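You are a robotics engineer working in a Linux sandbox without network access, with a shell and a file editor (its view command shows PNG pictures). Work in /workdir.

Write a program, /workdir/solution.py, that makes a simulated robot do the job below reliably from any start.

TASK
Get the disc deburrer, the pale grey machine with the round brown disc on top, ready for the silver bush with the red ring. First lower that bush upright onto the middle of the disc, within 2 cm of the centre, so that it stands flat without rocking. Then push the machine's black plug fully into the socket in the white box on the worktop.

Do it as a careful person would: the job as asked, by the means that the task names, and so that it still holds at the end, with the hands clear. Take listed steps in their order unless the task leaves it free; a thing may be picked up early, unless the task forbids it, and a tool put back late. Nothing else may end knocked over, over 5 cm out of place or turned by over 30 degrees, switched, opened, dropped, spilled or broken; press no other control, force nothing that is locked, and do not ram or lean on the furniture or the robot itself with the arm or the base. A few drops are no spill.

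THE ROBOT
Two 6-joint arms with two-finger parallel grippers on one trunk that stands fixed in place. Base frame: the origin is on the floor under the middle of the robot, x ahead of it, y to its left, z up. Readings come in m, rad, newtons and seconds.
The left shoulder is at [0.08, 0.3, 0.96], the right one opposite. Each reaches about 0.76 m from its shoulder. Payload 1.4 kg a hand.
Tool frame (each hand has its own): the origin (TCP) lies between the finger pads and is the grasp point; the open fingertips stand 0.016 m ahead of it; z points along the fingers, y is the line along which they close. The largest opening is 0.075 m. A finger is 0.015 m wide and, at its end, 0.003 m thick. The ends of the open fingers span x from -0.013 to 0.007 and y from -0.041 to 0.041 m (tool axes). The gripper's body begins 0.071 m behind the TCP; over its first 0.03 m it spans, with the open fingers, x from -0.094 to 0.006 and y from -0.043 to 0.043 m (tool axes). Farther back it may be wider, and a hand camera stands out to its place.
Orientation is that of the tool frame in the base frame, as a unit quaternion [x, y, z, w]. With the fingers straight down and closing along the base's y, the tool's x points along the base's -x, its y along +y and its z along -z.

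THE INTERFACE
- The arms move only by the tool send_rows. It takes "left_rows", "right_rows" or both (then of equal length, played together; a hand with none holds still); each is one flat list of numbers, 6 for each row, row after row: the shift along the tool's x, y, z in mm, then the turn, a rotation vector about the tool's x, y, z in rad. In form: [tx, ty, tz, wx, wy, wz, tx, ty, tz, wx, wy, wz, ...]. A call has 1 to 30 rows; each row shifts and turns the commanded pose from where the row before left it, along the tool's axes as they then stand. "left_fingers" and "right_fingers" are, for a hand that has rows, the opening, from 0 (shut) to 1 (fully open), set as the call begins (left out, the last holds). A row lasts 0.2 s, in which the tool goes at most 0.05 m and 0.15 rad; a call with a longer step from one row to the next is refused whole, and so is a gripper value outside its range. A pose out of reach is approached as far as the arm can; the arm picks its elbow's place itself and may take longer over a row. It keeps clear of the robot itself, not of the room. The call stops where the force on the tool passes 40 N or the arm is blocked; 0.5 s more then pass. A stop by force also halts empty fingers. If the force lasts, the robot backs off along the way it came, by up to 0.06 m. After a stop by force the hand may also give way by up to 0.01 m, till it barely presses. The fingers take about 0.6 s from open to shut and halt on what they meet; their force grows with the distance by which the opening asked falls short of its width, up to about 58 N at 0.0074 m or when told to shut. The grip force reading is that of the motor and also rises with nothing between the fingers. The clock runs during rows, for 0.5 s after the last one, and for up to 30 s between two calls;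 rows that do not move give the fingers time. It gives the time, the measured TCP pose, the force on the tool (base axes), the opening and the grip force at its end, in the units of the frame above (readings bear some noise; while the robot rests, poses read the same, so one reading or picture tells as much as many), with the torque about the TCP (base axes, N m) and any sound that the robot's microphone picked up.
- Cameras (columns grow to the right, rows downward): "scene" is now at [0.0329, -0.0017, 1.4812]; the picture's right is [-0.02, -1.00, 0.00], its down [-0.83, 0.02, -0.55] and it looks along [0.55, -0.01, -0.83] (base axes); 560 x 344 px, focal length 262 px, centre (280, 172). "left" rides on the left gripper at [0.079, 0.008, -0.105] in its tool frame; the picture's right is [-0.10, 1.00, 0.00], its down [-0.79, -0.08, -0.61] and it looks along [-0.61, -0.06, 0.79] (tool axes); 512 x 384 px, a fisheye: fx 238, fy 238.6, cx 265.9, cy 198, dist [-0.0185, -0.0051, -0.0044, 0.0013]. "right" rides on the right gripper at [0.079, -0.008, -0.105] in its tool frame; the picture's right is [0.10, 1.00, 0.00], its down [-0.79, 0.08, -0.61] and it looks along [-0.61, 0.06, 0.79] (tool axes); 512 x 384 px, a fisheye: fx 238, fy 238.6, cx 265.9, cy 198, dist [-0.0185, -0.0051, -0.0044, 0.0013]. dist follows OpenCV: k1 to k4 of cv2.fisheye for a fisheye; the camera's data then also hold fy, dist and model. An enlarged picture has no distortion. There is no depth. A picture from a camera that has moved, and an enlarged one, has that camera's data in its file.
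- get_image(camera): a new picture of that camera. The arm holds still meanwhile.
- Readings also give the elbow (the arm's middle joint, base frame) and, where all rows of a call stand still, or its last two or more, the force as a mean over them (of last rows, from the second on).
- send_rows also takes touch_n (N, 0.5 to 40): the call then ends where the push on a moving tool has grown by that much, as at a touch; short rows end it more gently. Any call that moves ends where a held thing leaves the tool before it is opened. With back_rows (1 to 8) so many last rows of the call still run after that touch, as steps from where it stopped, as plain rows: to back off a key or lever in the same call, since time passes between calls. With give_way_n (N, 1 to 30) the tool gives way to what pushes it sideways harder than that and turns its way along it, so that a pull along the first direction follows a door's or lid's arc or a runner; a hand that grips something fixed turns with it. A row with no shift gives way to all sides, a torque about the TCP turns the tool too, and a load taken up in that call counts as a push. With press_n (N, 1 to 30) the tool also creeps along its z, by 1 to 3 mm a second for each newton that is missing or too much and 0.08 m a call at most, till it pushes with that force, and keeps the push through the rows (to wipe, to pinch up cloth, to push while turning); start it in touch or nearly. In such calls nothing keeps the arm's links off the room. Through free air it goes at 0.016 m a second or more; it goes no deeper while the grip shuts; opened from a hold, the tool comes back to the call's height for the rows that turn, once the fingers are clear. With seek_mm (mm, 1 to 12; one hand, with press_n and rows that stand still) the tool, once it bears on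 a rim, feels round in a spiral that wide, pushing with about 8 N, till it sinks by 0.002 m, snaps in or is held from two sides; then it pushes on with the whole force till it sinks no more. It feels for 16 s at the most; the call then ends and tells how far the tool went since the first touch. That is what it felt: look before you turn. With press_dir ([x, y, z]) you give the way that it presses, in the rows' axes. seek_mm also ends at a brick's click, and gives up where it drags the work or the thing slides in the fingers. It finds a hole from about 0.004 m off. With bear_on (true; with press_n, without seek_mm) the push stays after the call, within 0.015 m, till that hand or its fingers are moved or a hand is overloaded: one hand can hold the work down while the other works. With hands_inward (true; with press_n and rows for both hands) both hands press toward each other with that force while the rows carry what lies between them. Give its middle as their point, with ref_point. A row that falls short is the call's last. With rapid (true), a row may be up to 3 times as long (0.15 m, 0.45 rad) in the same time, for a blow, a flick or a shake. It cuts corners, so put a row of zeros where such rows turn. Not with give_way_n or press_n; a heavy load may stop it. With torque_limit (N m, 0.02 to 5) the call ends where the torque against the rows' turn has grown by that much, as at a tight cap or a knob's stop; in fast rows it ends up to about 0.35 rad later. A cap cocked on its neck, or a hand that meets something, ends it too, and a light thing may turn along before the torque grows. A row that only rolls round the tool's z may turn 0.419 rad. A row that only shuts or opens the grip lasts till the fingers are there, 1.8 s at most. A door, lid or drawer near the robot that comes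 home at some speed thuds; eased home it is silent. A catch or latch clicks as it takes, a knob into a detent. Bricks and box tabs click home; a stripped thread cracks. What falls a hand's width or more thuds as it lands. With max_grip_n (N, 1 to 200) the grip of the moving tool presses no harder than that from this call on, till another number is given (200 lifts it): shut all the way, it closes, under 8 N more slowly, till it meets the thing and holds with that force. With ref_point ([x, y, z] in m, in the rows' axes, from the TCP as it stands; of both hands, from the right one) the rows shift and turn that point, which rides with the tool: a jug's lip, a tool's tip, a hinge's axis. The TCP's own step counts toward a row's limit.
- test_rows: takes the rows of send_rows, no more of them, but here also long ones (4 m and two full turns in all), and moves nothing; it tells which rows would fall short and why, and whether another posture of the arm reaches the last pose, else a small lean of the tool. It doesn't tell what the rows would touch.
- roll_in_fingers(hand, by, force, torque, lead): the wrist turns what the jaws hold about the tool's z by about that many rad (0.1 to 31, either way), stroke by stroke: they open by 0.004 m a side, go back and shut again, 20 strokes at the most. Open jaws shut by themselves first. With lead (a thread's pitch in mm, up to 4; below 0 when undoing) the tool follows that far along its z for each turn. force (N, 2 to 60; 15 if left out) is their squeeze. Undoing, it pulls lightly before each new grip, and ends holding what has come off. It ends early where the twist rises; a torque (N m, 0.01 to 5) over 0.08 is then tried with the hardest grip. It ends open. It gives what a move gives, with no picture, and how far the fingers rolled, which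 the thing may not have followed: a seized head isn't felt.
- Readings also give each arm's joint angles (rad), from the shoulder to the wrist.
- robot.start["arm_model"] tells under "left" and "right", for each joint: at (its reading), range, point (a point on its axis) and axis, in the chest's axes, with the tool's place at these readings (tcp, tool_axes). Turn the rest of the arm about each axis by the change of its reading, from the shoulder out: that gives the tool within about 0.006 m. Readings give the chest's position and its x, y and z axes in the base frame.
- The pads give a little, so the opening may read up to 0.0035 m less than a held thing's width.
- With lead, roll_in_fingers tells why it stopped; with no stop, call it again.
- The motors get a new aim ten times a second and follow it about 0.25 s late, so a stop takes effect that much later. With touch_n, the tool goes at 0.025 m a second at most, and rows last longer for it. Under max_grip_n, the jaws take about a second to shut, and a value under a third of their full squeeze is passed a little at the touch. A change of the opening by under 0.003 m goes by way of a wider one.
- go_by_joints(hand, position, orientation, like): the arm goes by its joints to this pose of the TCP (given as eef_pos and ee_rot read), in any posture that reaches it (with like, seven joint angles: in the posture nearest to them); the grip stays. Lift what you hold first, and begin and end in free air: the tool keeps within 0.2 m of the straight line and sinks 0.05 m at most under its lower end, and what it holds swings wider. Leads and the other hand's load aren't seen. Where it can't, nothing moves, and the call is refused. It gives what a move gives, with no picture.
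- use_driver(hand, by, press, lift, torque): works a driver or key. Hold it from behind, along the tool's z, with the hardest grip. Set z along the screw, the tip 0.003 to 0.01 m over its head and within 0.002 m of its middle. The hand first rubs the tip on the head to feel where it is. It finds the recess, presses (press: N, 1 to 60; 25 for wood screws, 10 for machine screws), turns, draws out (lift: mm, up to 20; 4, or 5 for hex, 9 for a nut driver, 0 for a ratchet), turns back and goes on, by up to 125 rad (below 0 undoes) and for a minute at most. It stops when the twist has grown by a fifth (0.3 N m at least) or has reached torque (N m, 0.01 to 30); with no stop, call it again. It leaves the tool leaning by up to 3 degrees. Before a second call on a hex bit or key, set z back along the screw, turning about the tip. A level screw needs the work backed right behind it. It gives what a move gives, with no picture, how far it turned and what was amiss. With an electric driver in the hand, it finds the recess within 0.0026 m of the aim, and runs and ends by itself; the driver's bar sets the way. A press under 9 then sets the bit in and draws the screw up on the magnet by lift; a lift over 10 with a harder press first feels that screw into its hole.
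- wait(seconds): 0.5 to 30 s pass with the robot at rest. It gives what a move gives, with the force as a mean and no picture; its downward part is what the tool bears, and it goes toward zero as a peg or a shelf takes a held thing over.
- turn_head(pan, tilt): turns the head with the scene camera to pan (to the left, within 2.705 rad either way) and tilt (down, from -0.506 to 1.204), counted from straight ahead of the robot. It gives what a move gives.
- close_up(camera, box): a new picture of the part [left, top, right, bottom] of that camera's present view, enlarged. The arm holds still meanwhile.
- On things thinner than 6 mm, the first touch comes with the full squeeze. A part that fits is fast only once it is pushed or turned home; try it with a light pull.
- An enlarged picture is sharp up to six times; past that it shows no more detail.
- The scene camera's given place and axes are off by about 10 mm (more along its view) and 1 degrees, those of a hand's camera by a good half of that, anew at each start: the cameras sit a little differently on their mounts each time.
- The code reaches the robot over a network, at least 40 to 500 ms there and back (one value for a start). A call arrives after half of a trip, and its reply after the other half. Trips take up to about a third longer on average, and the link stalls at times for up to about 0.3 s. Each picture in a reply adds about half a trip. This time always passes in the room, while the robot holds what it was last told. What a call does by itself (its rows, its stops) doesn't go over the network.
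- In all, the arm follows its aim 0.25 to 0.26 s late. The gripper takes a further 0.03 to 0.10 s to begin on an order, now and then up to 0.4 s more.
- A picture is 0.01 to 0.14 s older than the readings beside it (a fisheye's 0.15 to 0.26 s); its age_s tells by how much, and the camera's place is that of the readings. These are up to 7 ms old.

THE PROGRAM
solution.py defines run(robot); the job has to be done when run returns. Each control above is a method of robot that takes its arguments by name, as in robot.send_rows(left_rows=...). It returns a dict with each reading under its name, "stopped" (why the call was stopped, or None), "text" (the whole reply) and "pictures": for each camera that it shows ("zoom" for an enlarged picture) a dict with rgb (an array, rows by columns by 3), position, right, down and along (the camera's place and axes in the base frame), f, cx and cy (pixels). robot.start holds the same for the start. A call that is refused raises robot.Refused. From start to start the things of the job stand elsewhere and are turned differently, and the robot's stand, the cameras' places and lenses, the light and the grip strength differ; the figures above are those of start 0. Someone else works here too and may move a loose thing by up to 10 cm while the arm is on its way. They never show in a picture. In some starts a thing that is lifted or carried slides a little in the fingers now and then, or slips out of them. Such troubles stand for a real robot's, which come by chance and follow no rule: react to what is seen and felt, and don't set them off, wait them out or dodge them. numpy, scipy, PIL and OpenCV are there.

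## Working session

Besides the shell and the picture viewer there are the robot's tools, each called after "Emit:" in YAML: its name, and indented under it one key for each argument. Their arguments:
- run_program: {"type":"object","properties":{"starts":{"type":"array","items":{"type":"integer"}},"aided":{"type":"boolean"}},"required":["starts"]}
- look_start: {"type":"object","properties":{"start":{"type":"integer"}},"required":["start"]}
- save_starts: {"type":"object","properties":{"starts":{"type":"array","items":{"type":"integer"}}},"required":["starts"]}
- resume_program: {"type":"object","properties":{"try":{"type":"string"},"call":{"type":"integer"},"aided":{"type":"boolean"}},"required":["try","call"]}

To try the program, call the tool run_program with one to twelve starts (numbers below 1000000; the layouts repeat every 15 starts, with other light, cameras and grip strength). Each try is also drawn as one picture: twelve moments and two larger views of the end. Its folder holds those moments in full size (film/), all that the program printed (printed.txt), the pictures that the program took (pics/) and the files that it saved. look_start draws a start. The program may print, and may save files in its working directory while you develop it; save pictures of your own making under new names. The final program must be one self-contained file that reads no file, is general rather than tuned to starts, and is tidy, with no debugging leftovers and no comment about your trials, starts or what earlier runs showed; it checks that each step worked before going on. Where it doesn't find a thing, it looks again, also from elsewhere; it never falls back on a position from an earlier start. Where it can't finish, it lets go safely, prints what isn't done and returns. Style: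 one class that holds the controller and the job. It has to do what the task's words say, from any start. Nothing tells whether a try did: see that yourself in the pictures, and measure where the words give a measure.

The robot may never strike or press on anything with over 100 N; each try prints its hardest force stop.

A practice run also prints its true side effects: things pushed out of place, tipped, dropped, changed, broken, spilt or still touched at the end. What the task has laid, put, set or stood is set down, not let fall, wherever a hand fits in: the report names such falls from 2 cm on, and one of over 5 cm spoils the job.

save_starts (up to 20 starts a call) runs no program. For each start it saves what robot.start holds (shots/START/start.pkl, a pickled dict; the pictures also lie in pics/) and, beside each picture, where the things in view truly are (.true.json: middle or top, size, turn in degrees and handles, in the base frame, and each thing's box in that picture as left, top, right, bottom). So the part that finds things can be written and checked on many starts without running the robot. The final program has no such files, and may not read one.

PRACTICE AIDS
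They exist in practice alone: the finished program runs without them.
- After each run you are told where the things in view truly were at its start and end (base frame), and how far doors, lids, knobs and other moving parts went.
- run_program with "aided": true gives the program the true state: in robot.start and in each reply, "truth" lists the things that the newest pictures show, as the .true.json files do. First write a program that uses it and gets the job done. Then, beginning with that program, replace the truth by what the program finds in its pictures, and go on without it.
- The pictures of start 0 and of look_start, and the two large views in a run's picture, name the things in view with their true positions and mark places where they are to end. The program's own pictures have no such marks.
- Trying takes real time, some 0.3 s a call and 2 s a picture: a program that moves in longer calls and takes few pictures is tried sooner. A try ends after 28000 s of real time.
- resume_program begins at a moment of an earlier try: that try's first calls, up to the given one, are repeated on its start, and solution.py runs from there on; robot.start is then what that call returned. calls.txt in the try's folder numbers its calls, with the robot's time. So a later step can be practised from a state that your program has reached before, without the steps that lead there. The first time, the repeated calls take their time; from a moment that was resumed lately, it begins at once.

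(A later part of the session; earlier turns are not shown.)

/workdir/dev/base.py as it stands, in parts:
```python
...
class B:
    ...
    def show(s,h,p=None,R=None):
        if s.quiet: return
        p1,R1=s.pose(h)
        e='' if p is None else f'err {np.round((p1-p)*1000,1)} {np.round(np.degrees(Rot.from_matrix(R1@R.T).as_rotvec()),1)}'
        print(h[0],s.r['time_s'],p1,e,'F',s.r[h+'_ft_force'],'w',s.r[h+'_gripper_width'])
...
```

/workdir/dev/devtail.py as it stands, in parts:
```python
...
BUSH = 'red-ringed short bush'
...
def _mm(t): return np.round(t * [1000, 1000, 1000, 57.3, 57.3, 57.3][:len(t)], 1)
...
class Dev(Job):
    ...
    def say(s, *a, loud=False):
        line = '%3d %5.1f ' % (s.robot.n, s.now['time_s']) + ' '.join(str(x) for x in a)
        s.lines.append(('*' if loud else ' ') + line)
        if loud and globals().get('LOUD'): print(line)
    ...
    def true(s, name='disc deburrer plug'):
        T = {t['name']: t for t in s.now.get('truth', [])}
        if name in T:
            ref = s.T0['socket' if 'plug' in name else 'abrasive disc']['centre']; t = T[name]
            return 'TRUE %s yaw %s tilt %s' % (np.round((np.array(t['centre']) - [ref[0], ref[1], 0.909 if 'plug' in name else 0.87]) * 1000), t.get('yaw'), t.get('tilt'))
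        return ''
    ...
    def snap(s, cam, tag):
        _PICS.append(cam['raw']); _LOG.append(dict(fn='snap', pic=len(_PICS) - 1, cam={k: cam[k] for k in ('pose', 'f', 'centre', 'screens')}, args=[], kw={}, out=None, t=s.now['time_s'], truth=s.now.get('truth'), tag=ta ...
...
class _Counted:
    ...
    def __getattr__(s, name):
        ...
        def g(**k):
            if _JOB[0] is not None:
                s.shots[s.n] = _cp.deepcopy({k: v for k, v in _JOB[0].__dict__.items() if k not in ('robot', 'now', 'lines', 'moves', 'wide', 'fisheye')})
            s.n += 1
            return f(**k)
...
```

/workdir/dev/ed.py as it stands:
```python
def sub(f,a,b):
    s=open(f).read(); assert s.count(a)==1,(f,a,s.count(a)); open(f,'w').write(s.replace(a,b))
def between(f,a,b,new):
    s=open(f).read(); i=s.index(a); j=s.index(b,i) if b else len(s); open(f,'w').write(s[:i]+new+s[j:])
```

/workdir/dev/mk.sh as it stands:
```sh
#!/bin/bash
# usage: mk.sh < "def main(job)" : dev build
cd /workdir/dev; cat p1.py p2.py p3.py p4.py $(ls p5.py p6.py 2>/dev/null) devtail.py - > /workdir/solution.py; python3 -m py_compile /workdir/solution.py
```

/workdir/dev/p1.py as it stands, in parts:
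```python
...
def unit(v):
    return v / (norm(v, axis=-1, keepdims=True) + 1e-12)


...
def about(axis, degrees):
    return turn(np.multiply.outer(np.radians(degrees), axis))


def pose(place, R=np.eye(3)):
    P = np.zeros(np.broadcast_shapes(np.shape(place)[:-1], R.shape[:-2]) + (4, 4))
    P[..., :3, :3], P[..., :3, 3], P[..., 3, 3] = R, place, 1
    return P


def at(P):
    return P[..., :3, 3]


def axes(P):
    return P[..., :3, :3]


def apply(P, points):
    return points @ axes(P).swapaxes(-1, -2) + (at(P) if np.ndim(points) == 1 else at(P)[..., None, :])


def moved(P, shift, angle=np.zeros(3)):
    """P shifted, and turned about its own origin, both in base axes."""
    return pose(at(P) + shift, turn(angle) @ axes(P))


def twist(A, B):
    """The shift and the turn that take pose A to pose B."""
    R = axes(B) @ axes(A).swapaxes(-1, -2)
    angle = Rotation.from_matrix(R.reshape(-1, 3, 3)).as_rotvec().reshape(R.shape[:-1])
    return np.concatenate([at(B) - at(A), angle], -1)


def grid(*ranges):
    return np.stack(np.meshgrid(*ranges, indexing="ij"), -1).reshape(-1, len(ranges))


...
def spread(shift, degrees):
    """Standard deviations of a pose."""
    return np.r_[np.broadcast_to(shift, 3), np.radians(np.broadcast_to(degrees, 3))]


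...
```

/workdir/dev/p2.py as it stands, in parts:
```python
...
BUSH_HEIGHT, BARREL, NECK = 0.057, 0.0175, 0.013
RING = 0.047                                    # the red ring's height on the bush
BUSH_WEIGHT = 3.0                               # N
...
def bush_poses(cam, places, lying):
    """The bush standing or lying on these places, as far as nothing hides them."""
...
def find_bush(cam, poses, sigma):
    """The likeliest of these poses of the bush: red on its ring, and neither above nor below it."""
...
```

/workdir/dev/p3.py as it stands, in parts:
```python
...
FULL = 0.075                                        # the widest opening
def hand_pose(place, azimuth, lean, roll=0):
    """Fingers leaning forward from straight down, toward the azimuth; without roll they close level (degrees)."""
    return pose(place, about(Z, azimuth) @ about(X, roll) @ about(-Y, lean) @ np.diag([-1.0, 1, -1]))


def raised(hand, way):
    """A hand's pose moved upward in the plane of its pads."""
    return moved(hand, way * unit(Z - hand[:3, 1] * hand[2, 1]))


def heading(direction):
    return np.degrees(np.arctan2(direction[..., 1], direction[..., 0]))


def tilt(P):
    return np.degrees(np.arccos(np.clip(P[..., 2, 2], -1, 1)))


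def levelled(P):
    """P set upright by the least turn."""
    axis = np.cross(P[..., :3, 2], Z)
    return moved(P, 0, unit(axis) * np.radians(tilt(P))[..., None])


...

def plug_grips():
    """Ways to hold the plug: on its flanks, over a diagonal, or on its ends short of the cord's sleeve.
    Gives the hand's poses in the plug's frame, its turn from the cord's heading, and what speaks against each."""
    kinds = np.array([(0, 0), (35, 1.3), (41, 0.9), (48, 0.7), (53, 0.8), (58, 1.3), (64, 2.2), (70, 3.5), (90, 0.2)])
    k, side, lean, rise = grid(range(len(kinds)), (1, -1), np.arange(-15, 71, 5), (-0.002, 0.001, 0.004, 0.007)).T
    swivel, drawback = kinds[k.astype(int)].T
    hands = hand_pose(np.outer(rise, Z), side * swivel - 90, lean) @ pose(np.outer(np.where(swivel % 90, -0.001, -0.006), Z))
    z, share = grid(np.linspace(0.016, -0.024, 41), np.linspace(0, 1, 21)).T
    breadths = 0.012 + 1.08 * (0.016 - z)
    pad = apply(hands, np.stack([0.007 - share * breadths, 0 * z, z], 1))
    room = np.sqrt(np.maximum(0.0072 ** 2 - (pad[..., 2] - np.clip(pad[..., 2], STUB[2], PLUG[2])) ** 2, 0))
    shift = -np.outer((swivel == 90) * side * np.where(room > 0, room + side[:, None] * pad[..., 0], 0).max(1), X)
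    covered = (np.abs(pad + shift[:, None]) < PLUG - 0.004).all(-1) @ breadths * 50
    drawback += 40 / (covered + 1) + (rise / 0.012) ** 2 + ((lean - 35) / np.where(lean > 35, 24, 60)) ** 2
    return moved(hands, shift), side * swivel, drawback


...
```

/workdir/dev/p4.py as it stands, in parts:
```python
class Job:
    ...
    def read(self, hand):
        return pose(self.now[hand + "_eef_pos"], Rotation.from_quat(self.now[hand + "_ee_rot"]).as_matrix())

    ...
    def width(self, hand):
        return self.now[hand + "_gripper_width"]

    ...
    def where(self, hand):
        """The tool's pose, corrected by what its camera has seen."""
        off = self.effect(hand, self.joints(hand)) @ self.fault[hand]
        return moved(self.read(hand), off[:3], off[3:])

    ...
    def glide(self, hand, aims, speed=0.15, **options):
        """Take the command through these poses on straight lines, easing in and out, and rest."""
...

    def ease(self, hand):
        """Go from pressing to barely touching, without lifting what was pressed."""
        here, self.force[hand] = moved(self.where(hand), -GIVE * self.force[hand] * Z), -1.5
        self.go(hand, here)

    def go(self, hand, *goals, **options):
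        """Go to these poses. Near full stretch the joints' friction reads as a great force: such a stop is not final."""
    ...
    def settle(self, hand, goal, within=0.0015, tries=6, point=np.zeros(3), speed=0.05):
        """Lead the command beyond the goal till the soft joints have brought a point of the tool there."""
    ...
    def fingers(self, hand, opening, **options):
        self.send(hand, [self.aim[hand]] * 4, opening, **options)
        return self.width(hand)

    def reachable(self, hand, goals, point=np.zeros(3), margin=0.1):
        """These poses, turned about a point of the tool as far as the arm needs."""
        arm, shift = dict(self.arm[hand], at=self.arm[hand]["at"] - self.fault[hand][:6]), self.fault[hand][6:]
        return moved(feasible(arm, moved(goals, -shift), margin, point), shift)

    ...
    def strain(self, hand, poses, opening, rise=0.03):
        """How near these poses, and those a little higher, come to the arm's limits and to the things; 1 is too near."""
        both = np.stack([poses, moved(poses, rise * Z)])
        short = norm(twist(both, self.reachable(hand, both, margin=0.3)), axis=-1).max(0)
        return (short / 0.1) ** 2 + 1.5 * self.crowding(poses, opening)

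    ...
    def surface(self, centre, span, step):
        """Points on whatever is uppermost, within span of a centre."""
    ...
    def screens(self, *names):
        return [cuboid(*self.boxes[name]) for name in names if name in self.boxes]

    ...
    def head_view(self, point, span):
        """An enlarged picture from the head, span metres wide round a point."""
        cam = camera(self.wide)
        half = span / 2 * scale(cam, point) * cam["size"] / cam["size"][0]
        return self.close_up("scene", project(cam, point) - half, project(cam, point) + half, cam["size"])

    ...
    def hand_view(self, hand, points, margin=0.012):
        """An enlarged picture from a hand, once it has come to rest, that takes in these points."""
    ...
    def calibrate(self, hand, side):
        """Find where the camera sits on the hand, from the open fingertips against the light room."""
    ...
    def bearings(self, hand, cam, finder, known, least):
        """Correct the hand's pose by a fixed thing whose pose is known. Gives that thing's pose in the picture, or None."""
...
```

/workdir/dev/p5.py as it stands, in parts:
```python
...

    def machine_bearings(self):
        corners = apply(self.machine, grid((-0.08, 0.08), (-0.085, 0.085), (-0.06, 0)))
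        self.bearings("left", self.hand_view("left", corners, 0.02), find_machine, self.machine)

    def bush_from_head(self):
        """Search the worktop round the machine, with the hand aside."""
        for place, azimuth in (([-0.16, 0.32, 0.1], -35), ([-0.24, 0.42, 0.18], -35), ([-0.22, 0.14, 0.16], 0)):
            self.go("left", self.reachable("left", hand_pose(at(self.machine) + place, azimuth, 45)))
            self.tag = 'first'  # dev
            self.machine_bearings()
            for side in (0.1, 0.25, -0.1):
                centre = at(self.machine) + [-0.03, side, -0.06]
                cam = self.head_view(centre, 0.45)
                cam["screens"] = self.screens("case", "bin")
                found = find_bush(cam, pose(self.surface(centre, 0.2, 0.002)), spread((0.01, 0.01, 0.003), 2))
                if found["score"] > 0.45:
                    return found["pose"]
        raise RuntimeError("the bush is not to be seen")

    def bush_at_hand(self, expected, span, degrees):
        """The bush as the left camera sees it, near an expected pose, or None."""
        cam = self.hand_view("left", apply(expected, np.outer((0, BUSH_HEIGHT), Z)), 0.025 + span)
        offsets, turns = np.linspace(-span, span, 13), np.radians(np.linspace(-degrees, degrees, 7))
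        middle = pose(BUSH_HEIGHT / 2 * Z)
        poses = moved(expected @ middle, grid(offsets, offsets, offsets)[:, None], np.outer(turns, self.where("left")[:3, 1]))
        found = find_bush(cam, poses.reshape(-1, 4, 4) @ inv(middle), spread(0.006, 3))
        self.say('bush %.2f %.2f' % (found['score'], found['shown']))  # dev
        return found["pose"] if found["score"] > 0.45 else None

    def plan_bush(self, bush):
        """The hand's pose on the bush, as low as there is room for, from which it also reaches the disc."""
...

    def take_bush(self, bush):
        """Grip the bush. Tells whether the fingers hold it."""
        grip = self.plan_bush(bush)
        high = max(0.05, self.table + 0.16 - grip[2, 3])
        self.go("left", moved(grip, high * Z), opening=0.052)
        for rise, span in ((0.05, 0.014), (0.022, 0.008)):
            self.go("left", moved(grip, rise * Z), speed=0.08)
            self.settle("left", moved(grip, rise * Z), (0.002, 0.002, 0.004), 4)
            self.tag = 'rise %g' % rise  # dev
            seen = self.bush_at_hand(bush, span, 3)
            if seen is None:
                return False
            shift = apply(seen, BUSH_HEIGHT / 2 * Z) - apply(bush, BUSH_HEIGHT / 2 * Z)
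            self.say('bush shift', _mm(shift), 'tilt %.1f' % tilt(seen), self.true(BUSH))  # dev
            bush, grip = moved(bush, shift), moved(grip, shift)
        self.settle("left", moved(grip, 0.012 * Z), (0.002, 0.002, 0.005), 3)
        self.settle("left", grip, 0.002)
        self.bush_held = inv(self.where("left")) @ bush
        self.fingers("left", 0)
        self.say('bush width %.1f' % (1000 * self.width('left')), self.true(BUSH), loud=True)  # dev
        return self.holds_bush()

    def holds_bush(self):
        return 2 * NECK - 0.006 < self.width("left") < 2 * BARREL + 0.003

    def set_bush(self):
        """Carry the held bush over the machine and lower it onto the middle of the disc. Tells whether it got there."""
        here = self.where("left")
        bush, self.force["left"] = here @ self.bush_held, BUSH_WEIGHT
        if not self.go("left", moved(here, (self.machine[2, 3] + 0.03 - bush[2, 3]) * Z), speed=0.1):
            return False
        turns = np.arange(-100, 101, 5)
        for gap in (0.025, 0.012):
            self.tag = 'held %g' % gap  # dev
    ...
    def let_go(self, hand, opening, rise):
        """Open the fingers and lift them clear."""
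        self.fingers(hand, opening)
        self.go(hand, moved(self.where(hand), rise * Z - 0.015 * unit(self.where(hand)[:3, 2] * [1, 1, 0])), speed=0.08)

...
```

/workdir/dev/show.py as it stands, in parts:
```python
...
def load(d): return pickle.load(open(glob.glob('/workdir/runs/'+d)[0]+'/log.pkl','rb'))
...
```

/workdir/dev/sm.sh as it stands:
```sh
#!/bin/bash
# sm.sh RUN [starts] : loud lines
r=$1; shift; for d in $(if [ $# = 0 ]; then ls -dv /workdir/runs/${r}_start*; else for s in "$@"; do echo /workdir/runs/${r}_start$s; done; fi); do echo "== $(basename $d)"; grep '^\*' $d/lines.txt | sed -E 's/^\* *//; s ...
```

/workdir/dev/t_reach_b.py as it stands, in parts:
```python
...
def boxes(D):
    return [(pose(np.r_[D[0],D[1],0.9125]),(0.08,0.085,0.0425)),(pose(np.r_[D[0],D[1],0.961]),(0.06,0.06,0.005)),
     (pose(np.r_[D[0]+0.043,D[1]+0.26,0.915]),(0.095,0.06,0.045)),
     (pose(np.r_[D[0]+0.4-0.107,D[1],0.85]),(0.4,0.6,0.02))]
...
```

View /workdir/dev/t.png

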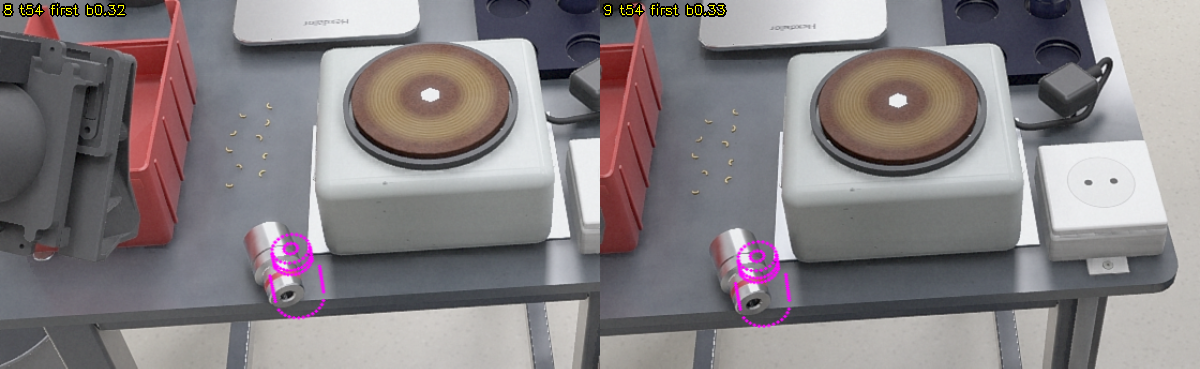

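```bash
cd /workdir/dev; python3 - <<'E'
from ed import *
sub('p3.py','''def plug_grips():''','''def pad_points():
    """Points all over a finger's pad, in the tool frame, and the pad's breadth at each."""
    z, share = grid(np.linspace(0.016, -0.024, 41), np.linspace(0, 1, 21)).T
    breadths = 0.012 + 1.08 * (0.016 - z)
    return np.stack([0.007 - share * breadths, 0 * z, z], 1), breadths


def plug_grips():''')
sub('p3.py','''    z, share = grid(np.linspace(0.016, -0.024, 41), np.linspace(0, 1, 21)).T
    breadths = 0.012 + 1.08 * (0.016 - z)
    pad = apply(hands, np.stack([0.007 - share * breadths, 0 * z, z], 1))
''','''    points, breadths = pad_points()
    pad = apply(hands, points)
''')
between('p5.py','    def machine_bearings','    def bush_at_hand','''    def machine_bearings(self):
        corners = apply(self.machine, grid((-0.08, 0.08), (-0.085, 0.085), (-0.06, 0)))
        self.bearings("left", self.hand_view("left", corners, 0.02), find_machine, self.machine, 0.6)

    def bush_from_head(self):
        """Search the worktop round the machine, with the hand aside."""
        for place, azimuth in (([-0.18, 0.22, 0.12], -25), ([-0.2, 0.38, 0.14], -35), ([-0.22, 0.1, 0.16], 0)):
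            self.go("left", self.reachable("left", hand_pose(at(self.machine) + place, azimuth, 45)))
            self.tag = 'first'  # dev
            self.machine_bearings()
            for side in (0.1, 0.25, -0.1):
                centre = at(self.machine) + [-0.03, side, -0.06]
                cam = self.head_view(centre, 0.45)
                cam["screens"] = self.screens("case", "bin")
                for lying, step in ((False, 0.002), (True, 0.003)):
                    poses = bush_poses(cam, self.surface(centre, 0.2, step), lying)
                    found = find_bush(cam, poses, spread((0.01, 0.01, 0.003), (2, 2, 5)))
                    if found["score"] > 0.58:
                        return found["pose"]
        raise RuntimeError("the bush is not to be seen")

''')
between('p5.py','    def take_bush','    def holds_bush','''    def plan_righting(self, bush):
        """The hand's pose on the neck of the lying bush, with the pads clear of the barrel so that it can swing."""
        along = unit(bush[:3, 2] * [1, 1, 0])
        back, askew, lean, roll = grid((0, 180), np.arange(-20, 21, 10), np.arange(0, 66, 5), np.arange(-25, 26, 5)).T
        neck, azimuth = apply(bush, RING * Z), heading(along) + back + askew
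        below = about(Z, azimuth) @ about(X, roll) @ (-0.008 * Z)
        grips = hand_pose(neck + below, azimuth, lean, roll) @ pose([-0.007, 0, -0.016])
        pad = apply(inv(bush) @ grips, pad_points()[0])
        lowest = np.where(norm(pad[..., :2], axis=-1) < 0.012, pad[..., 2], np.inf).min(1)
        grips = moved(grips, np.outer(0.04 - lowest, along))
        cost = self.strain("left", grips, 0.038, 0.06) + (askew / 15) ** 2 + (roll / 20) ** 2 + ((lean - 25) / 45) ** 2
        self.say('plan righting', np.round(cost.min(), 2), [v[cost.argmin()] for v in (azimuth, askew, lean, roll)], loud=True)  # dev
        return grips[cost.argmin()]

    def take_bush(self, bush, grip, opening, force):
        """Grip the bush, looking at it on the way down. Tells whether the fingers hold it."""
        self.go("left", self.reachable("left", moved(grip, max(0.05, self.table + 0.16 - grip[2, 3]) * Z)), opening=opening)
        for rise, span in ((0.05, 0.014), (0.025, 0.008)):
            hover = self.reachable("left", raised(grip, rise))
            self.go("left", hover, speed=0.08)
            self.settle("left", hover, (0.002, 0.002, 0.004), 4)
            self.tag = 'rise %g' % rise  # dev
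            seen = self.bush_at_hand(bush, span, 3)
            if seen is None:
                return False
            shift = apply(seen, BUSH_HEIGHT / 2 * Z) - apply(bush, BUSH_HEIGHT / 2 * Z)
            self.say('bush shift', _mm(shift), 'tilt %.1f' % tilt(seen), self.true(BUSH))  # dev
            bush, grip = moved(bush, shift), moved(grip, shift)
        self.settle("left", self.reachable("left", raised(grip, 0.012)), (0.002, 0.002, 0.005), 3)
        self.settle("left", self.reachable("left", grip), 0.002)
        self.bush_held = inv(self.where("left")) @ bush
        self.fingers("left", 0, max_grip_n=force)
        self.say('bush width %.1f' % (1000 * self.width('left')), self.true(BUSH), loud=True)  # dev
        return self.holds_bush()

''')
E
cat > exp16.py <<'E'
RESUME=('047_start2',25) if 0 else None
def main(job):
    job.let_go("left", 0.052, max(0.02, job.table + 0.18 - job.where("left")[2, 3]))
    for force in (12, 7, 4):
        bush = job.bush_from_head()
        job.say('bush', _mm(at(bush) - at(job.machine)), 'tilt %.0f head %.0f' % (tilt(bush), heading(bush[:3, 2])), job.true(BUSH), loud=True)
        if tilt(bush) < 45: break
        ok = job.take_bush(bush, job.plan_righting(bush), 0.042, force)
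        job.snap(job.hand_view('left', at(job.where('left')), 0.06), 'gripped'); job.say('force', job.now['left_gripper_force'], job.true(BUSH), loud=True)
        if ok:
            here = job.where('left'); along = bush[:3, 2]
            for up, back, f in ((0.015, 0.007, 1.5), (0.028, 0.02, 2), (0.036, 0.035, 2.5), (0.042, 0.04, 3)):
                job.force['left'] = f
                g = job.reachable('left', moved(here, up * Z - back * along)); job.go('left', g, speed=0.04); job.settle('left', g, 0.003, 2)
                job.snap(job.hand_view('left', at(job.where('left')), 0.06), 'up %g' % up); job.say('up', up, job.width('left'), job.now['left_gripper_force'], job.true(BUSH), loud=True)
            job.force['left'] = 0; g = job.reachable('left', moved(here, 0.03 * Z - 0.045 * along)); job.go('left', g, speed=0.04); job.settle('left', g, 0.003, 2)
            job.snap(job.hand_view('left', at(job.where('left')), 0.06), 'down'); job.say('down', job.true(BUSH), loud=True)
        job.let_go("left", 0.052, max(0.02, job.table + 0.18 - job.where("left")[2, 3]))
E
sed -i "s/^RESUME=.*/RESUME=('047_start2',25)/" exp16.py; bash mk.sh < exp16.py
```

```text
(no output)
```

Emit:
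resume_program:
  try: "047_start2"
  call: 25
  aided: true

```text
start 2: the program ran to its end; ended at 230 s after 137 calls; force stops 0; side effects: none; picture: runs/052_start2/film.png
truly, at the start (base frame, m): red-ringed short bush middle [0.558, 0.12, 0.899], turned -127.0 degrees; abrasive disc middle [0.597, 0.0, 0.961], turned to 0.0 degrees (shut 0.0, open 360.0); disc deburrer plug middle [0.666, -0.14, 0.891], turned 35.0 degrees; socket middle [0.557, -0.147, 0.898], turned 90.0 degrees; reject bin middle [0.64, 0.26, 0.915], turned 90.0 degrees; suction head middle [0.595, -0.53, 0.89], turned 90.0 degrees; vent button middle [0.595, -0.53, 0.922], slid to -0.0 (shut 0.0, open 0.003); disc deburrer cord middle [0.667, -0.144, 0.888]; machined bush middle [0.8, -0.142, 0.902], turned 90.0 degrees; finished part carrier middle [0.8, -0.11, 0.876], turned 90.0 degrees
truly, at the end (base frame, m): red-ringed short bush middle [0.608, 0.144, 0.9], turned -87.0 degrees; abrasive disc middle [0.597, 0.0, 0.961], turned to 0.0 degrees (shut 0.0, open 360.0); disc deburrer plug middle [0.666, -0.14, 0.891], turned 35.0 degrees; socket middle [0.557, -0.147, 0.898], turned 90.0 degrees; brass chip middle [0.605, 0.164, 0.871], turned 167.0 degrees; reject bin middle [0.64, 0.261, 0.915], turned 90.0 degrees; suction head middle [0.595, -0.53, 0.89], turned 90.0 degrees; vent button middle [0.595, -0.53, 0.922], slid to -0.0 (shut 0.0, open 0.003); disc deburrer cord middle [0.667, -0.144, 0.888]; parts scale middle [0.87, 0.09, 0.879], turned 90.0 degrees; lid middle [0.88, 0.27, 0.933], turned 90.0 degrees; sample tin middle [0.88, 0.27, 0.9], turned 90.0 degrees; finished part carrier middle [0.8, -0.11, 0.876], turned 90.0 degrees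; machined bush middle [0.8, -0.142, 0.902], turned 90.0 degrees; machined bush middle [0.868, -0.077, 0.902], turned 90.0 degrees; machined bush middle [0.868, -0.142, 0.902], turned 90.0 degrees
truly, parts that move: abrasive disc turns from 0 (shut) to 360 (open) degrees: 0 at the start, 0 to 0 on the way, 0 at the end; vent button slides from 0 (shut) to 3 (open) mm: -0 at the start, -0 to -0 on the way, -0 at the end
```

```bash
cd /workdir/dev; W=140 bash sm.sh 052; python3 - <<'E'
exec(open('/workdir/dev/show.py').read().split("if __name__")[0])
L=load('052_start2'); print([(e['pic'],e['tag']) for e in L['log'] if e['fn']=='snap'])
E
```

```text
== 052_start2
31 bush [-62.4 125.8 -79.4] tilt 89 head -162 T [-88 119 18] yaw -71 tilt 90
31 plan righting 0.54 [np.float64(18.49107701544054), np.int64(0), np.int64(50), np.int64(0)]
44 bush width 25.3 T [-88 119 17] yaw -70 tilt 90
46 force 15.6 T [-88 119 17] yaw -70 tilt 90
51 up 0.015 0.0253 15.6 T [-81 120 31] yaw -71 tilt 90
54 up 0.028 0.0253 15.6 T [-69 123 46] yaw -70 tilt 91
59 up 0.036 0.0253 15.4 T [-55 130 53] yaw -71 tilt 90
64 up 0.042 0.0253 15.4 T [-50 131 62] yaw -70 tilt 90
68 down T [-48 133 44] yaw -71 tilt 89
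74 bush [-21.9 141.5 -79.4] tilt 89 head -161 T [-47 134 18] yaw -71 tilt 90
74 plan righting 0.77 [np.float64(19.047471672144923), np.int64(0), np.int64(30), np.int64(-10)]
88 bush width 25.8 T [-47 134 17] yaw -70 tilt 90
90 force 6.9 T [-47 134 17] yaw -70 tilt 90
94 up 0.015 0.0256 6.4 T [-40 135 33] yaw -71 tilt 88
98 up 0.028 0.0256 6.4 T [-28 139 46] yaw -71 tilt 88
102 up 0.036 0.0256 6.4 T [-14 142 54] yaw -71 tilt 88
107 up 0.042 0.0256 5.9 T [-10 145 61] yaw -71 tilt 88
111 down T [-9 143 32] yaw -87 tilt 52
118 bush [6.5 149.6 -79.5] tilt 89 head -169 T [-19 146 18] yaw -79 tilt 90
118 plan righting 0.41 [np.float64(10.849123807667127), np.int64(0), np.int64(25), np.int64(-5)]
133 bush width 26 T [-20 147 18] yaw -80 tilt 90
135 force 2.4 T [-20 147 18] yaw -80 tilt 90
140 up 0.015 0.0255 5.3 T [-14 145 26] yaw -82 tilt 70
145 up 0.028 0.0255 5.2 T [-6 144 32] yaw -85 tilt 46
150 up 0.036 0.0255 5.4 T [3 147 33] yaw -86 tilt 25
155 up 0.042 0.0255 4.6 T [3 149 35] yaw -86 tilt 24
160 down T [8 149 32] yaw -87 tilt 16
[(4, 'gripped'), (5, 'up 0.015'), (6, 'up 0.028'), (7, 'up 0.036'), (8, 'up 0.042'), (9, 'down'), (14, 'gripped'), (15, 'up 0.015'), (16, 'up 0.028'), (17, 'up 0.036'), (18, 'up 0.042'), (19, 'down'), (24, 'gripped'), (25, 'up 0.015'), (26, 'up 0.028'), (27, 'up 0.036'), (28, 'up 0.042'), (29, 'down')]
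```

```bash
cd /workdir/dev; python3 - <<'E'
from ed import *
between('p5.py','    def set_bush',None,'''    def right_bush(self, bush, force):
        """Hold the lying bush lightly by its neck, so that it swings, and raise it over the edge of its foot."""
        if self.take_bush(bush, self.plan_righting(bush), 0.042, force):
            here, self.force["left"] = self.where("left"), BUSH_WEIGHT / 2
            neck, edge = apply(here @ self.bush_held, 0.05 * Z), at(here @ self.bush_held) - BARREL * Z
            pivot, across = apply(inv(here), neck), unit(np.cross(neck - edge, Z))
            level = np.cross(here[:3, 1], across) * np.sign(here[:3, 1] @ across)
            for angle in (20, 40, 60, 75, 88):
                shift = edge + about(across, angle) @ (neck - edge) - neck
                goal = self.reachable("left", moved(here @ pose(pivot), shift, level) @ pose(-pivot), pivot)
                self.go("left", goal, speed=0.04)
                self.settle("left", goal, 0.003, 2, pivot)
                self.say('arc', angle, self.width('left'), self.true(BUSH), loud=True)  # dev

    def set_bush(self):
        """Carry the held bush over the machine and lower it onto the middle of the disc. Tells whether it got there."""
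        here = self.where("left")
        bush, self.force["left"] = here @ self.bush_held, BUSH_WEIGHT
        if not self.go("left", moved(here, (self.machine[2, 3] + 0.025 - bush[2, 3]) * Z), speed=0.1):
            return False
        turns = np.arange(-100, 101, 5)
        for _ in range(2):
            self.tag = 'held'  # dev
            bush = self.bush_at_hand(self.where("left") @ self.bush_held, 0.012, 20)
            if bush is None or not self.holds_bush():
                return False
            self.say('in hand', _mm(twist(self.where('left') @ self.bush_held, bush)), self.width('left'), self.true(BUSH), loud=True)  # dev
            self.bush_held = inv(self.where("left")) @ bush
            ends = pose(at(self.machine), about(Z, turns) @ axes(levelled(bush))) @ inv(self.bush_held)
            end = ends[np.argmin(self.strain("left", ends, FULL) + (turns / 300) ** 2)]
            over = moved(end, max(0.025, self.machine[2, 3] + 0.05 - (end @ self.mount["left"])[2, 3]) * Z)
            if len(turns) > 1:
                if not self.go("left", over, speed=0.1):
                    return False
                self.settle("left", over, 0.004, 2)
                self.machine_bearings()
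                turns = np.zeros(1)
        self.go("left", moved(end, 0.018 * Z), speed=0.05)
        self.settle("left", moved(end, 0.012 * Z), (0.002, 0.002, 0.004), 3)
        self.settle("left", moved(end, 0.005 * Z), (0.002, 0.002, 0.003), 3)
        self.say('low', self.true(BUSH), loud=True)  # dev
        if not self.holds_bush():
            return False
        self.set_down("left")
        self.say('down', _mm(twist(end, self.where('left'))), self.true(BUSH), loud=True)  # dev
        self.fingers("left", FULL)
        return True

    def let_go(self, hand, opening, rise):
        """Open the fingers and lift them clear."""
        self.fingers(hand, opening)
        self.force[hand], here = 0.0, self.where(hand)
        self.go(hand, self.reachable(hand, moved(here, rise * Z - 0.015 * unit(here[:3, 2] * [1, 1, 0]))), speed=0.08)

    def stand_bush(self):
        self.calibrate("left", 1)
        forces = itertools.cycle((3.5, 2.5, 4.5))
        for _ in range(10):
            bush = self.bush_from_head()
            self.say('bush from head', _mm(at(bush) - at(self.machine)), self.true(BUSH), loud=True)  # dev
            if norm(at(bush) - at(self.machine)) < 0.014 and tilt(bush) < 8:
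                self.boxes["bush"] = (bush @ pose(BUSH_HEIGHT / 2 * Z), (BARREL, BARREL, BUSH_HEIGHT / 2))
                return
            if tilt(bush) > 45:
                self.right_bush(bush, next(forces))
            elif self.take_bush(bush, self.plan_bush(bush), 0.052, 200) and self.set_bush():
                self.go("left", raised(self.where("left"), 0.015) @ pose(-0.06 * Z), speed=0.08)
                continue
            self.say('failed', self.width('left'), self.true(BUSH), loud=True)  # dev
            self.let_go("left", 0.052, max(0.02, self.table + 0.18 - self.where("left")[2, 3]))
        raise RuntimeError("the bush does not stand on the middle of the disc")

''')
sub('p4.py','''    def ease(self, hand):''','''    def set_down(self, hand):
        """Lower the command till the soft joints have given their load over to what is beneath, then stop pressing."""
        for _ in range(12):
            self.glide(hand, [moved(self.aim[hand], -0.005 * Z)], 0.025)
            if self.aim[hand][2, 3] < self.read(hand)[2, 3] - 0.01:
                break
        self.force[hand] = 0.0
        self.glide(hand, [self.read(hand)], 0.05)

    def ease(self, hand):''')
E
cat > exp17.py <<'E'
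RESUME=('049_start11',27)
def main(job):
    job.let_go("left", 0.052, max(0.02, job.table + 0.18 - job.where("left")[2, 3]))
    job.calibrate = lambda *a: None
    try: job.stand_bush()
    finally: del job.calibrate
E
sed -i "s/('robot', 'now', 'lines', 'moves', 'wide', 'fisheye')/('robot', 'now', 'lines', 'moves', 'wide', 'fisheye', 'calibrate')/" devtail.py; bash mk.sh < exp17.py
```

```text
(no output)
```

Emit:
resume_program:
  try: "049_start11"
  call: 27
  aided: true

```text
start 11: the program ran to its end; ended at 421 s after 177 calls; force stops 0; side effects: none; picture: runs/053_start11/film.png
truly, at the start (base frame, m): red-ringed short bush middle [0.511, 0.219, 0.899], turned 3.0 degrees; abrasive disc middle [0.597, 0.0, 0.961], turned to 0.0 degrees (shut 0.0, open 360.0); disc deburrer plug middle [0.666, -0.121, 0.891], turned -148.0 degrees; socket middle [0.557, -0.147, 0.898], turned 90.0 degrees; reject bin middle [0.64, 0.26, 0.915], turned 90.0 degrees; suction head middle [0.595, -0.53, 0.89], turned 90.0 degrees; disc deburrer cord middle [0.642, -0.119, 0.892]; vent button middle [0.595, -0.53, 0.922], slid to -0.0 (shut 0.0, open 0.003); machined bush middle [0.8, -0.142, 0.902], turned 90.0 degrees; finished part carrier middle [0.8, -0.11, 0.876], turned 90.0 degrees
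truly, at the end (base frame, m): red-ringed short bush middle [0.609, -0.006, 0.995], turned -25.0 degrees; abrasive disc middle [0.597, 0.0, 0.961], turned to -0.0 degrees (shut 0.0, open 360.0); disc deburrer plug middle [0.666, -0.121, 0.891], turned -148.0 degrees; socket middle [0.557, -0.147, 0.898], turned 90.0 degrees; reject bin middle [0.651, 0.259, 0.915], turned 92.0 degrees; suction head middle [0.595, -0.53, 0.89], turned 90.0 degrees; disc deburrer cord middle [0.642, -0.119, 0.892]; vent button middle [0.595, -0.53, 0.922], slid to -0.0 (shut 0.0, open 0.003); machined bush middle [0.8, -0.142, 0.902], turned 90.0 degrees; finished part carrier middle [0.8, -0.11, 0.876], turned 90.0 degrees
truly, parts that move: abrasive disc turns from 0 (shut) to 360 (open) degrees: 0 at the start, 0 to 0 on the way, -0 at the end; vent button slides from 0 (shut) to 3 (open) mm: -0 at the start, -0 to -0 on the way, -0 at the end; parts scale tare button slides from 0 (shut) to 2 (open) mm: -0 at the start, -0 to -0 on the way, -0 at the end
```

```bash
cd /workdir/dev; W=140 bash sm.sh 053 | sed 's/np.[a-z]*64//g'
```

```text
== 053_start11
33 bush from head [-73.2 243.7 -79.7] T [-80 265 18] yaw -3 tilt 90
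33 plan righting 1.08 [(88.09218117537137), (0), (25), (-15)]
46 bush width 25.5 T [-80 265 17] yaw 0 tilt 90
48 arc 20 0.0255 T [-77 255 31] yaw 0 tilt 90
50 arc 40 0.0255 T [-78 241 40] yaw 0 tilt 90
53 arc 60 0.0255 T [-78 221 49] yaw -1 tilt 90
54 arc 75 0.0255 T [-80 211 48] yaw -1 tilt 90
56 arc 88 0.0255 T [-80 195 46] yaw -1 tilt 91
56 failed 0.0255 T [-80 195 46] yaw -1 tilt 91
63 bush from head [-74.4 171.8 -79.5] T [-80 195 18] yaw 0 tilt 90
63 plan righting 0.87 [(89.52869330156035), (0), (15), (-10)]
78 bush width 25.5 T [-81 195 17] yaw 1 tilt 90
80 arc 20 0.0255 T [-79 187 32] yaw 2 tilt 90
83 arc 40 0.0255 T [-79 170 46] yaw 1 tilt 91
85 arc 60 0.0255 T [-79 154 49] yaw 1 tilt 91
87 arc 75 0.0255 T [-79 139 53] yaw 1 tilt 91
89 arc 88 0.0255 T [-79 127 49] yaw 0 tilt 92
89 failed 0.0255 T [-79 127 49] yaw 0 tilt 92
96 bush from head [-75.9 95.7 -81 ] T [-80 120 18] yaw 1 tilt 90
96 plan righting 0.41 [(270.80119261484714), (0), (35), (0)]
108 bush width 25.5 T [-83 119 17] yaw 1 tilt 90
109 arc 20 0.0255 T [-81 115 30] yaw 3 tilt 87
112 arc 40 0.0255 T [-81 115 35] yaw 4 tilt 84
114 arc 60 0.0255 T [-82 116 37] yaw 7 tilt 80
116 arc 75 0.0255 T [-82 115 35] yaw 7 tilt 84
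117 arc 88 0.0255 T [-82 113 32] yaw 7 tilt 90
117 failed 0.0255 T [-82 113 32] yaw 7 tilt 90
124 bush from head [-91 82.2 -79.7] T [-104 105 17] yaw 23 tilt 90
124 plan righting 0.23 [(290.9391489464654), (0), (25), (5)]
144 bush width 25.5 T [-104 104 17] yaw 24 tilt 90
145 arc 20 0.0255 T [-104 98 25] yaw 6 tilt 73
148 arc 40 0.0255 T [-102 90 31] yaw -7 tilt 53
151 arc 60 0.0259 T [-100 75 33] yaw -14 tilt 36
154 arc 75 0.0255 T [-100 72 34] yaw -14 tilt 28
157 arc 88 0.0255 T [-101 65 34] yaw -14 tilt 25
157 failed 0.0255 T [-101 65 34] yaw -14 tilt 25
164 bush from head [-97.3 54.2 -96.7] T [-98 50 29] yaw -14 tilt 0
164 plan bush 0.76 [(0.025), (0), (50)]
177 bush width 33.9 T [-98 51 29] yaw -14 tilt 0
180 in hand [1.9 0.1 -0.7 -0.2 1.6 0 ] 0.0339 T [-88 44 143] yaw -14 tilt 2
186 in hand [-0.3 0.2 -0.2 0 0.5 0 ] 0.0339 T [-12 -15 137] yaw -24 tilt 1
189 low T [1 0 131] yaw -25 tilt 2
198 down [7.7 -5.9 1.2 -2.5 -4.3 -0.1] T [8 -4 127] yaw -25 tilt 7
204 bush from head [12.2 -6.3 0.3] T [12 -6 125] yaw -25 tilt 0
```

```bash
cd /workdir/dev; cat > exp18.py <<'E'
RESUME=('053_start11',48)
def main(job):
    def show(t):
        job.snap(job.hand_view('left', at(job.where('left')), 0.06), t); job.say(t, job.width('left'), job.now['left_gripper_force'], job.true(BUSH), loud=True)
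    show('start')
    for f in (3.5, 2.5, 1.5, 1.0):
        job.fingers('left', 0, max_grip_n=f); show('f%g' % f)
    here = job.where('left')
    for up, back in ((0.012, 0.015), (0.02, 0.035), (0.018, 0.055)):
        g = job.reachable('left', moved(here, up * Z - back * Y)); job.go('left', g, speed=0.04); job.settle('left', g, 0.003, 2); show('up')
E
bash mk.sh < exp18.py
```

```text
(no output)
```

Emit:
resume_program:
  try: "053_start11"
  call: 48
  aided: true

```text
start 11: the program ran to its end; ended at 127 s after 26 calls; force stops 0; side effects: bush tipped; bush is still touched; bush was dropped, not set down; red-ringed short bush was let fall 6 cm into its place; picture: runs/054_start11/film.png
truly, at the start (base frame, m): red-ringed short bush middle [0.511, 0.219, 0.899], turned 3.0 degrees; abrasive disc middle [0.597, 0.0, 0.961], turned to 0.0 degrees (shut 0.0, open 360.0); disc deburrer plug middle [0.666, -0.121, 0.891], turned -148.0 degrees; socket middle [0.557, -0.147, 0.898], turned 90.0 degrees; reject bin middle [0.64, 0.26, 0.915], turned 90.0 degrees; suction head middle [0.595, -0.53, 0.89], turned 90.0 degrees; disc deburrer cord middle [0.642, -0.119, 0.892]; vent button middle [0.595, -0.53, 0.922], slid to -0.0 (shut 0.0, open 0.003); machined bush middle [0.8, -0.142, 0.902], turned 90.0 degrees; finished part carrier middle [0.8, -0.11, 0.876], turned 90.0 degrees
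truly, at the end (base frame, m): red-ringed short bush middle [0.522, 0.197, 0.918], turned -1.0 degrees; abrasive disc middle [0.597, 0.0, 0.961], turned to 0.0 degrees (shut 0.0, open 360.0); disc deburrer plug middle [0.666, -0.121, 0.891], turned -148.0 degrees; socket middle [0.557, -0.147, 0.898], turned 90.0 degrees; reject bin middle [0.652, 0.259, 0.915], turned 92.0 degrees; suction head middle [0.595, -0.53, 0.89], turned 90.0 degrees; disc deburrer cord middle [0.642, -0.119, 0.892]; vent button middle [0.595, -0.53, 0.922], slid to -0.0 (shut 0.0, open 0.003); lid middle [0.88, 0.27, 0.933], turned 90.0 degrees; parts scale middle [0.87, 0.09, 0.879], turned 90.0 degrees; finished part carrier middle [0.8, -0.11, 0.876], turned 90.0 degrees; machined bush middle [0.8, -0.142, 0.902], turned 90.0 degrees
truly, parts that move: abrasive disc turns from 0 (shut) to 360 (open) degrees: 0 at the start, 0 to 0 on the way, 0 at the end; vent button slides from 0 (shut) to 3 (open) mm: -0 at the start, -0 to -0 on the way, -0 at the end
```

```bash
cd /workdir/dev; W=140 bash sm.sh 054 | sed 's/np.[a-z]*64//g'; python3 show.py 320 '054_start11@0,3,4,6'
```

```text
== 054_start11
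50 start 0.0255 6.5 T [-77 255 31] yaw 0 tilt 90
53 f3.5 0.0255 6.4 T [-77 255 31] yaw 0 tilt 90
56 f2.5 0.0255 6.8 T [-77 255 31] yaw 0 tilt 90
59 f1.5 0.0255 5.8 T [-77 255 31] yaw 0 tilt 90
62 f1 0.0255 5 T [-76 254 29] yaw 0 tilt 90
66 up 0.0255 5.7 T [-75 240 39] yaw 0 tilt 90
70 up 0.0255 6.1 T [-76 216 50] yaw -1 tilt 91
74 up 0.0255 5.5 T [-75 197 48] yaw -1 tilt 91
```

View /workdir/dev/t.png

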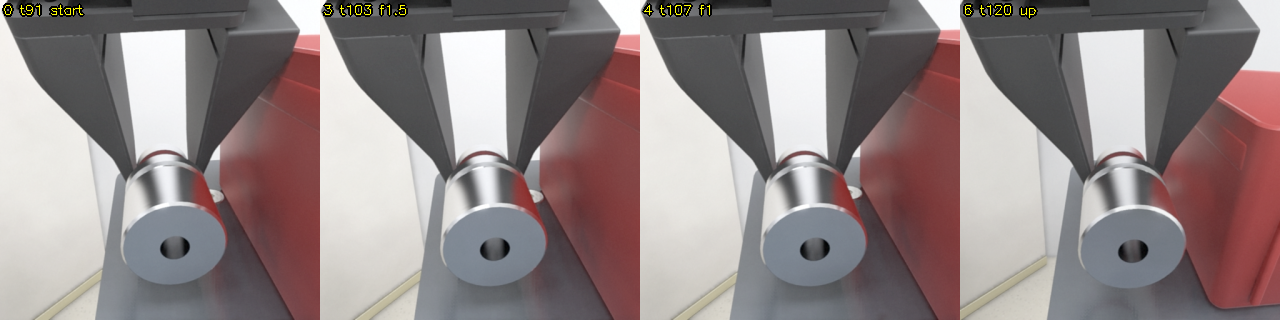

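```bash
cd /workdir/dev; cat > exp18.py <<'E'
RESUME=('053_start11',46)
def main(job):
    def show(t):
        job.hand_view('left', at(job.where('left')), 0.06); job.say(t, job.width('left'), job.now['left_gripper_force'], '%.0f' % (1000*(job.where('left')[2,3]-here[2,3])), job.true(BUSH), loud=True)
    here = job.where('left'); base = job.aim['left']
    for w in (0.0262, 0.0259, 0.0256, 0.0253, 0.025):
        job.fingers('left', 0.031, max_grip_n=200)
        job.fingers('left', w); show('w%g' % w)
        job.force['left'] = 1; g = moved(here, 0.014 * Z - 0.006 * Y); job.go('left', g, speed=0.04); job.settle('left', g, 0.003, 2); show('  up')
        job.force['left'] = 0; job.go('left', here, speed=0.04); job.settle('left', here, 0.002, 3)
E
bash mk.sh < exp18.py
```

```text
(no output)
```

Emit:
resume_program:
  try: "053_start11"
  call: 46
  aided: true

```text
start 11: the program ran to its end; ended at 161 s after 52 calls; force stops 0; side effects: bush tipped; bush is still touched; bush was dropped, not set down; red-ringed short bush was let fall 9 cm into its place; picture: runs/055_start11/film.png
truly, at the start (base frame, m): red-ringed short bush middle [0.511, 0.219, 0.899], turned 3.0 degrees; abrasive disc middle [0.597, 0.0, 0.961], turned to 0.0 degrees (shut 0.0, open 360.0); disc deburrer plug middle [0.666, -0.121, 0.891], turned -148.0 degrees; socket middle [0.557, -0.147, 0.898], turned 90.0 degrees; reject bin middle [0.64, 0.26, 0.915], turned 90.0 degrees; suction head middle [0.595, -0.53, 0.89], turned 90.0 degrees; disc deburrer cord middle [0.642, -0.119, 0.892]; vent button middle [0.595, -0.53, 0.922], slid to -0.0 (shut 0.0, open 0.003); machined bush middle [0.8, -0.142, 0.902], turned 90.0 degrees; finished part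 carrier middle [0.8, -0.11, 0.876], turned 90.0 degrees
truly, at the end (base frame, m): red-ringed short bush middle [0.517, 0.252, 0.888], turned 2.0 degrees; abrasive disc middle [0.597, 0.0, 0.961], turned to 0.0 degrees (shut 0.0, open 360.0); disc deburrer plug middle [0.666, -0.121, 0.891], turned -148.0 degrees; socket middle [0.557, -0.147, 0.898], turned 90.0 degrees; reject bin middle [0.64, 0.26, 0.915], turned 90.0 degrees; suction head middle [0.595, -0.53, 0.89], turned 90.0 degrees; disc deburrer cord middle [0.642, -0.119, 0.892]; vent button middle [0.595, -0.53, 0.922], slid to -0.0 (shut 0.0, open 0.003); sample tin middle [0.88, 0.27, 0.9], turned 90.0 degrees; lid middle [0.88, 0.27, 0.933], turned 90.0 degrees; parts scale middle [0.87, 0.09, 0.879], turned 90.0 degrees; machined bush middle [0.8, -0.142, 0.902], turned 90.0 degrees; finished part carrier middle [0.8, -0.11, 0.876], turned 90.0 degrees
truly, parts that move: abrasive disc turns from 0 (shut) to 360 (open) degrees: 0 at the start, 0 to 0 on the way, 0 at the end; vent button slides from 0 (shut) to 3 (open) mm: -0 at the start, -0 to -0 on the way, -0 at the end
```

```bash
cd /workdir/dev; W=140 bash sm.sh 055
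```

```text
== 055_start11
50 w0.0262 0.0266 0 -0 T [-80 265 17] yaw 0 tilt 90
53 up 0.0266 0 13 T [-75 264 17] yaw 0 tilt 90
60 w0.0259 0.0262 3 -1 T [-80 263 17] yaw 2 tilt 90
61 left False the held thing left the tool; the commanded pose is now []
65 up 0.0255 0.1 11 T [-78 259 17] yaw -1 tilt 90
72 w0.0256 0.0259 1.2 -0 T [-81 257 17] yaw 1 tilt 90
75 up 0.0259 0 14 T [-75 255 18] yaw -2 tilt 90
83 w0.0253 0.0259 5.8 -0 T [-81 254 17] yaw 4 tilt 90
86 up 0.0255 4.1 13 T [-78 250 24] yaw 28 tilt 76
91 w0.025 0.0255 5.7 0 T [-79 251 17] yaw 1 tilt 90
96 up 0.0255 5.6 18 T [-73 249 26] yaw 40 tilt 70
```

```bash
cd /workdir/dev; sed -i 's/for w in (.*):/for w in (0.0247, 0.0244, 0.024, 0.0235):/' exp18.py; sed -i 's/0.014 \* Z - 0.006 \* Y/0.02 * Z - 0.008 * Y/' exp18.py; bash mk.sh < exp18.py
```

```text
(no output)
```

Emit:
resume_program:
  try: "053_start11"
  call: 46
  aided: true

```text
start 11: the program ran to its end; ended at 151 s after 43 calls; force stops 0; side effects: bush tipped; bush is still touched; bush was dropped, not set down; red-ringed short bush was let fall 6 cm into its place; picture: runs/056_start11/film.png
truly, at the start (base frame, m): red-ringed short bush middle [0.511, 0.219, 0.899], turned 3.0 degrees; abrasive disc middle [0.597, 0.0, 0.961], turned to 0.0 degrees (shut 0.0, open 360.0); disc deburrer plug middle [0.666, -0.121, 0.891], turned -148.0 degrees; socket middle [0.557, -0.147, 0.898], turned 90.0 degrees; reject bin middle [0.64, 0.26, 0.915], turned 90.0 degrees; suction head middle [0.595, -0.53, 0.89], turned 90.0 degrees; disc deburrer cord middle [0.642, -0.119, 0.892]; vent button middle [0.595, -0.53, 0.922], slid to -0.0 (shut 0.0, open 0.003); machined bush middle [0.8, -0.142, 0.902], turned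 90.0 degrees; finished part carrier middle [0.8, -0.11, 0.876], turned 90.0 degrees
truly, at the end (base frame, m): red-ringed short bush middle [0.517, 0.252, 0.891], turned 7.0 degrees; abrasive disc middle [0.597, 0.0, 0.961], turned to 0.0 degrees (shut 0.0, open 360.0); disc deburrer plug middle [0.666, -0.121, 0.891], turned -148.0 degrees; socket middle [0.557, -0.147, 0.898], turned 90.0 degrees; reject bin middle [0.64, 0.26, 0.915], turned 90.0 degrees; brass chip middle [0.605, 0.165, 0.871], turned 168.0 degrees; brass chip middle [0.625, 0.158, 0.871], turned -39.0 degrees; brass chip middle [0.644, 0.168, 0.871], turned 138.0 degrees; suction head middle [0.595, -0.53, 0.89], turned 90.0 degrees; disc deburrer cord middle [0.642, -0.119, 0.892]; vent button middle [0.595, -0.53, 0.922], slid to -0.0 (shut 0.0, open 0.003); sample tin middle [0.88, 0.27, 0.9], turned 90.0 degrees; lid middle [0.88, 0.27, 0.933], turned 90.0 degrees; parts scale middle [0.87, 0.09, 0.879], turned 90.0 degrees; machined bush middle [0.8, -0.142, 0.902], turned 90.0 degrees; finished part carrier middle [0.8, -0.11, 0.876], turned 90.0 degrees
truly, parts that move: abrasive disc turns from 0 (shut) to 360 (open) degrees: 0 at the start, 0 to 0 on the way, 0 at the end; vent button slides from 0 (shut) to 3 (open) mm: -0 at the start, -0 to -0 on the way, -0 at the end
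```

```bash
cd /workdir/dev; W=140 bash sm.sh 056
```

```text
== 056_start11
50 w0.0247 0.0255 5.6 -0 T [-80 265 17] yaw 0 tilt 90
54 up 0.0255 5.4 18 T [-80 256 34] yaw 0 tilt 90
59 w0.0244 0.0255 6.4 -0 T [-82 262 17] yaw -1 tilt 90
64 up 0.0255 6.4 19 T [-79 256 36] yaw 0 tilt 90
69 w0.024 0.0255 11.7 -0 T [-82 262 17] yaw -1 tilt 90
71 left False the held thing left the tool; the commanded pose is now []
74 up 0.0234 0.1 16 T [-78 260 17] yaw 1 tilt 90
82 w0.0235 0.0269 29.7 -6 T [-78 257 17] yaw 12 tilt 91
86 up 0.0255 16.6 20 T [-79 246 37] yaw 11 tilt 78
```

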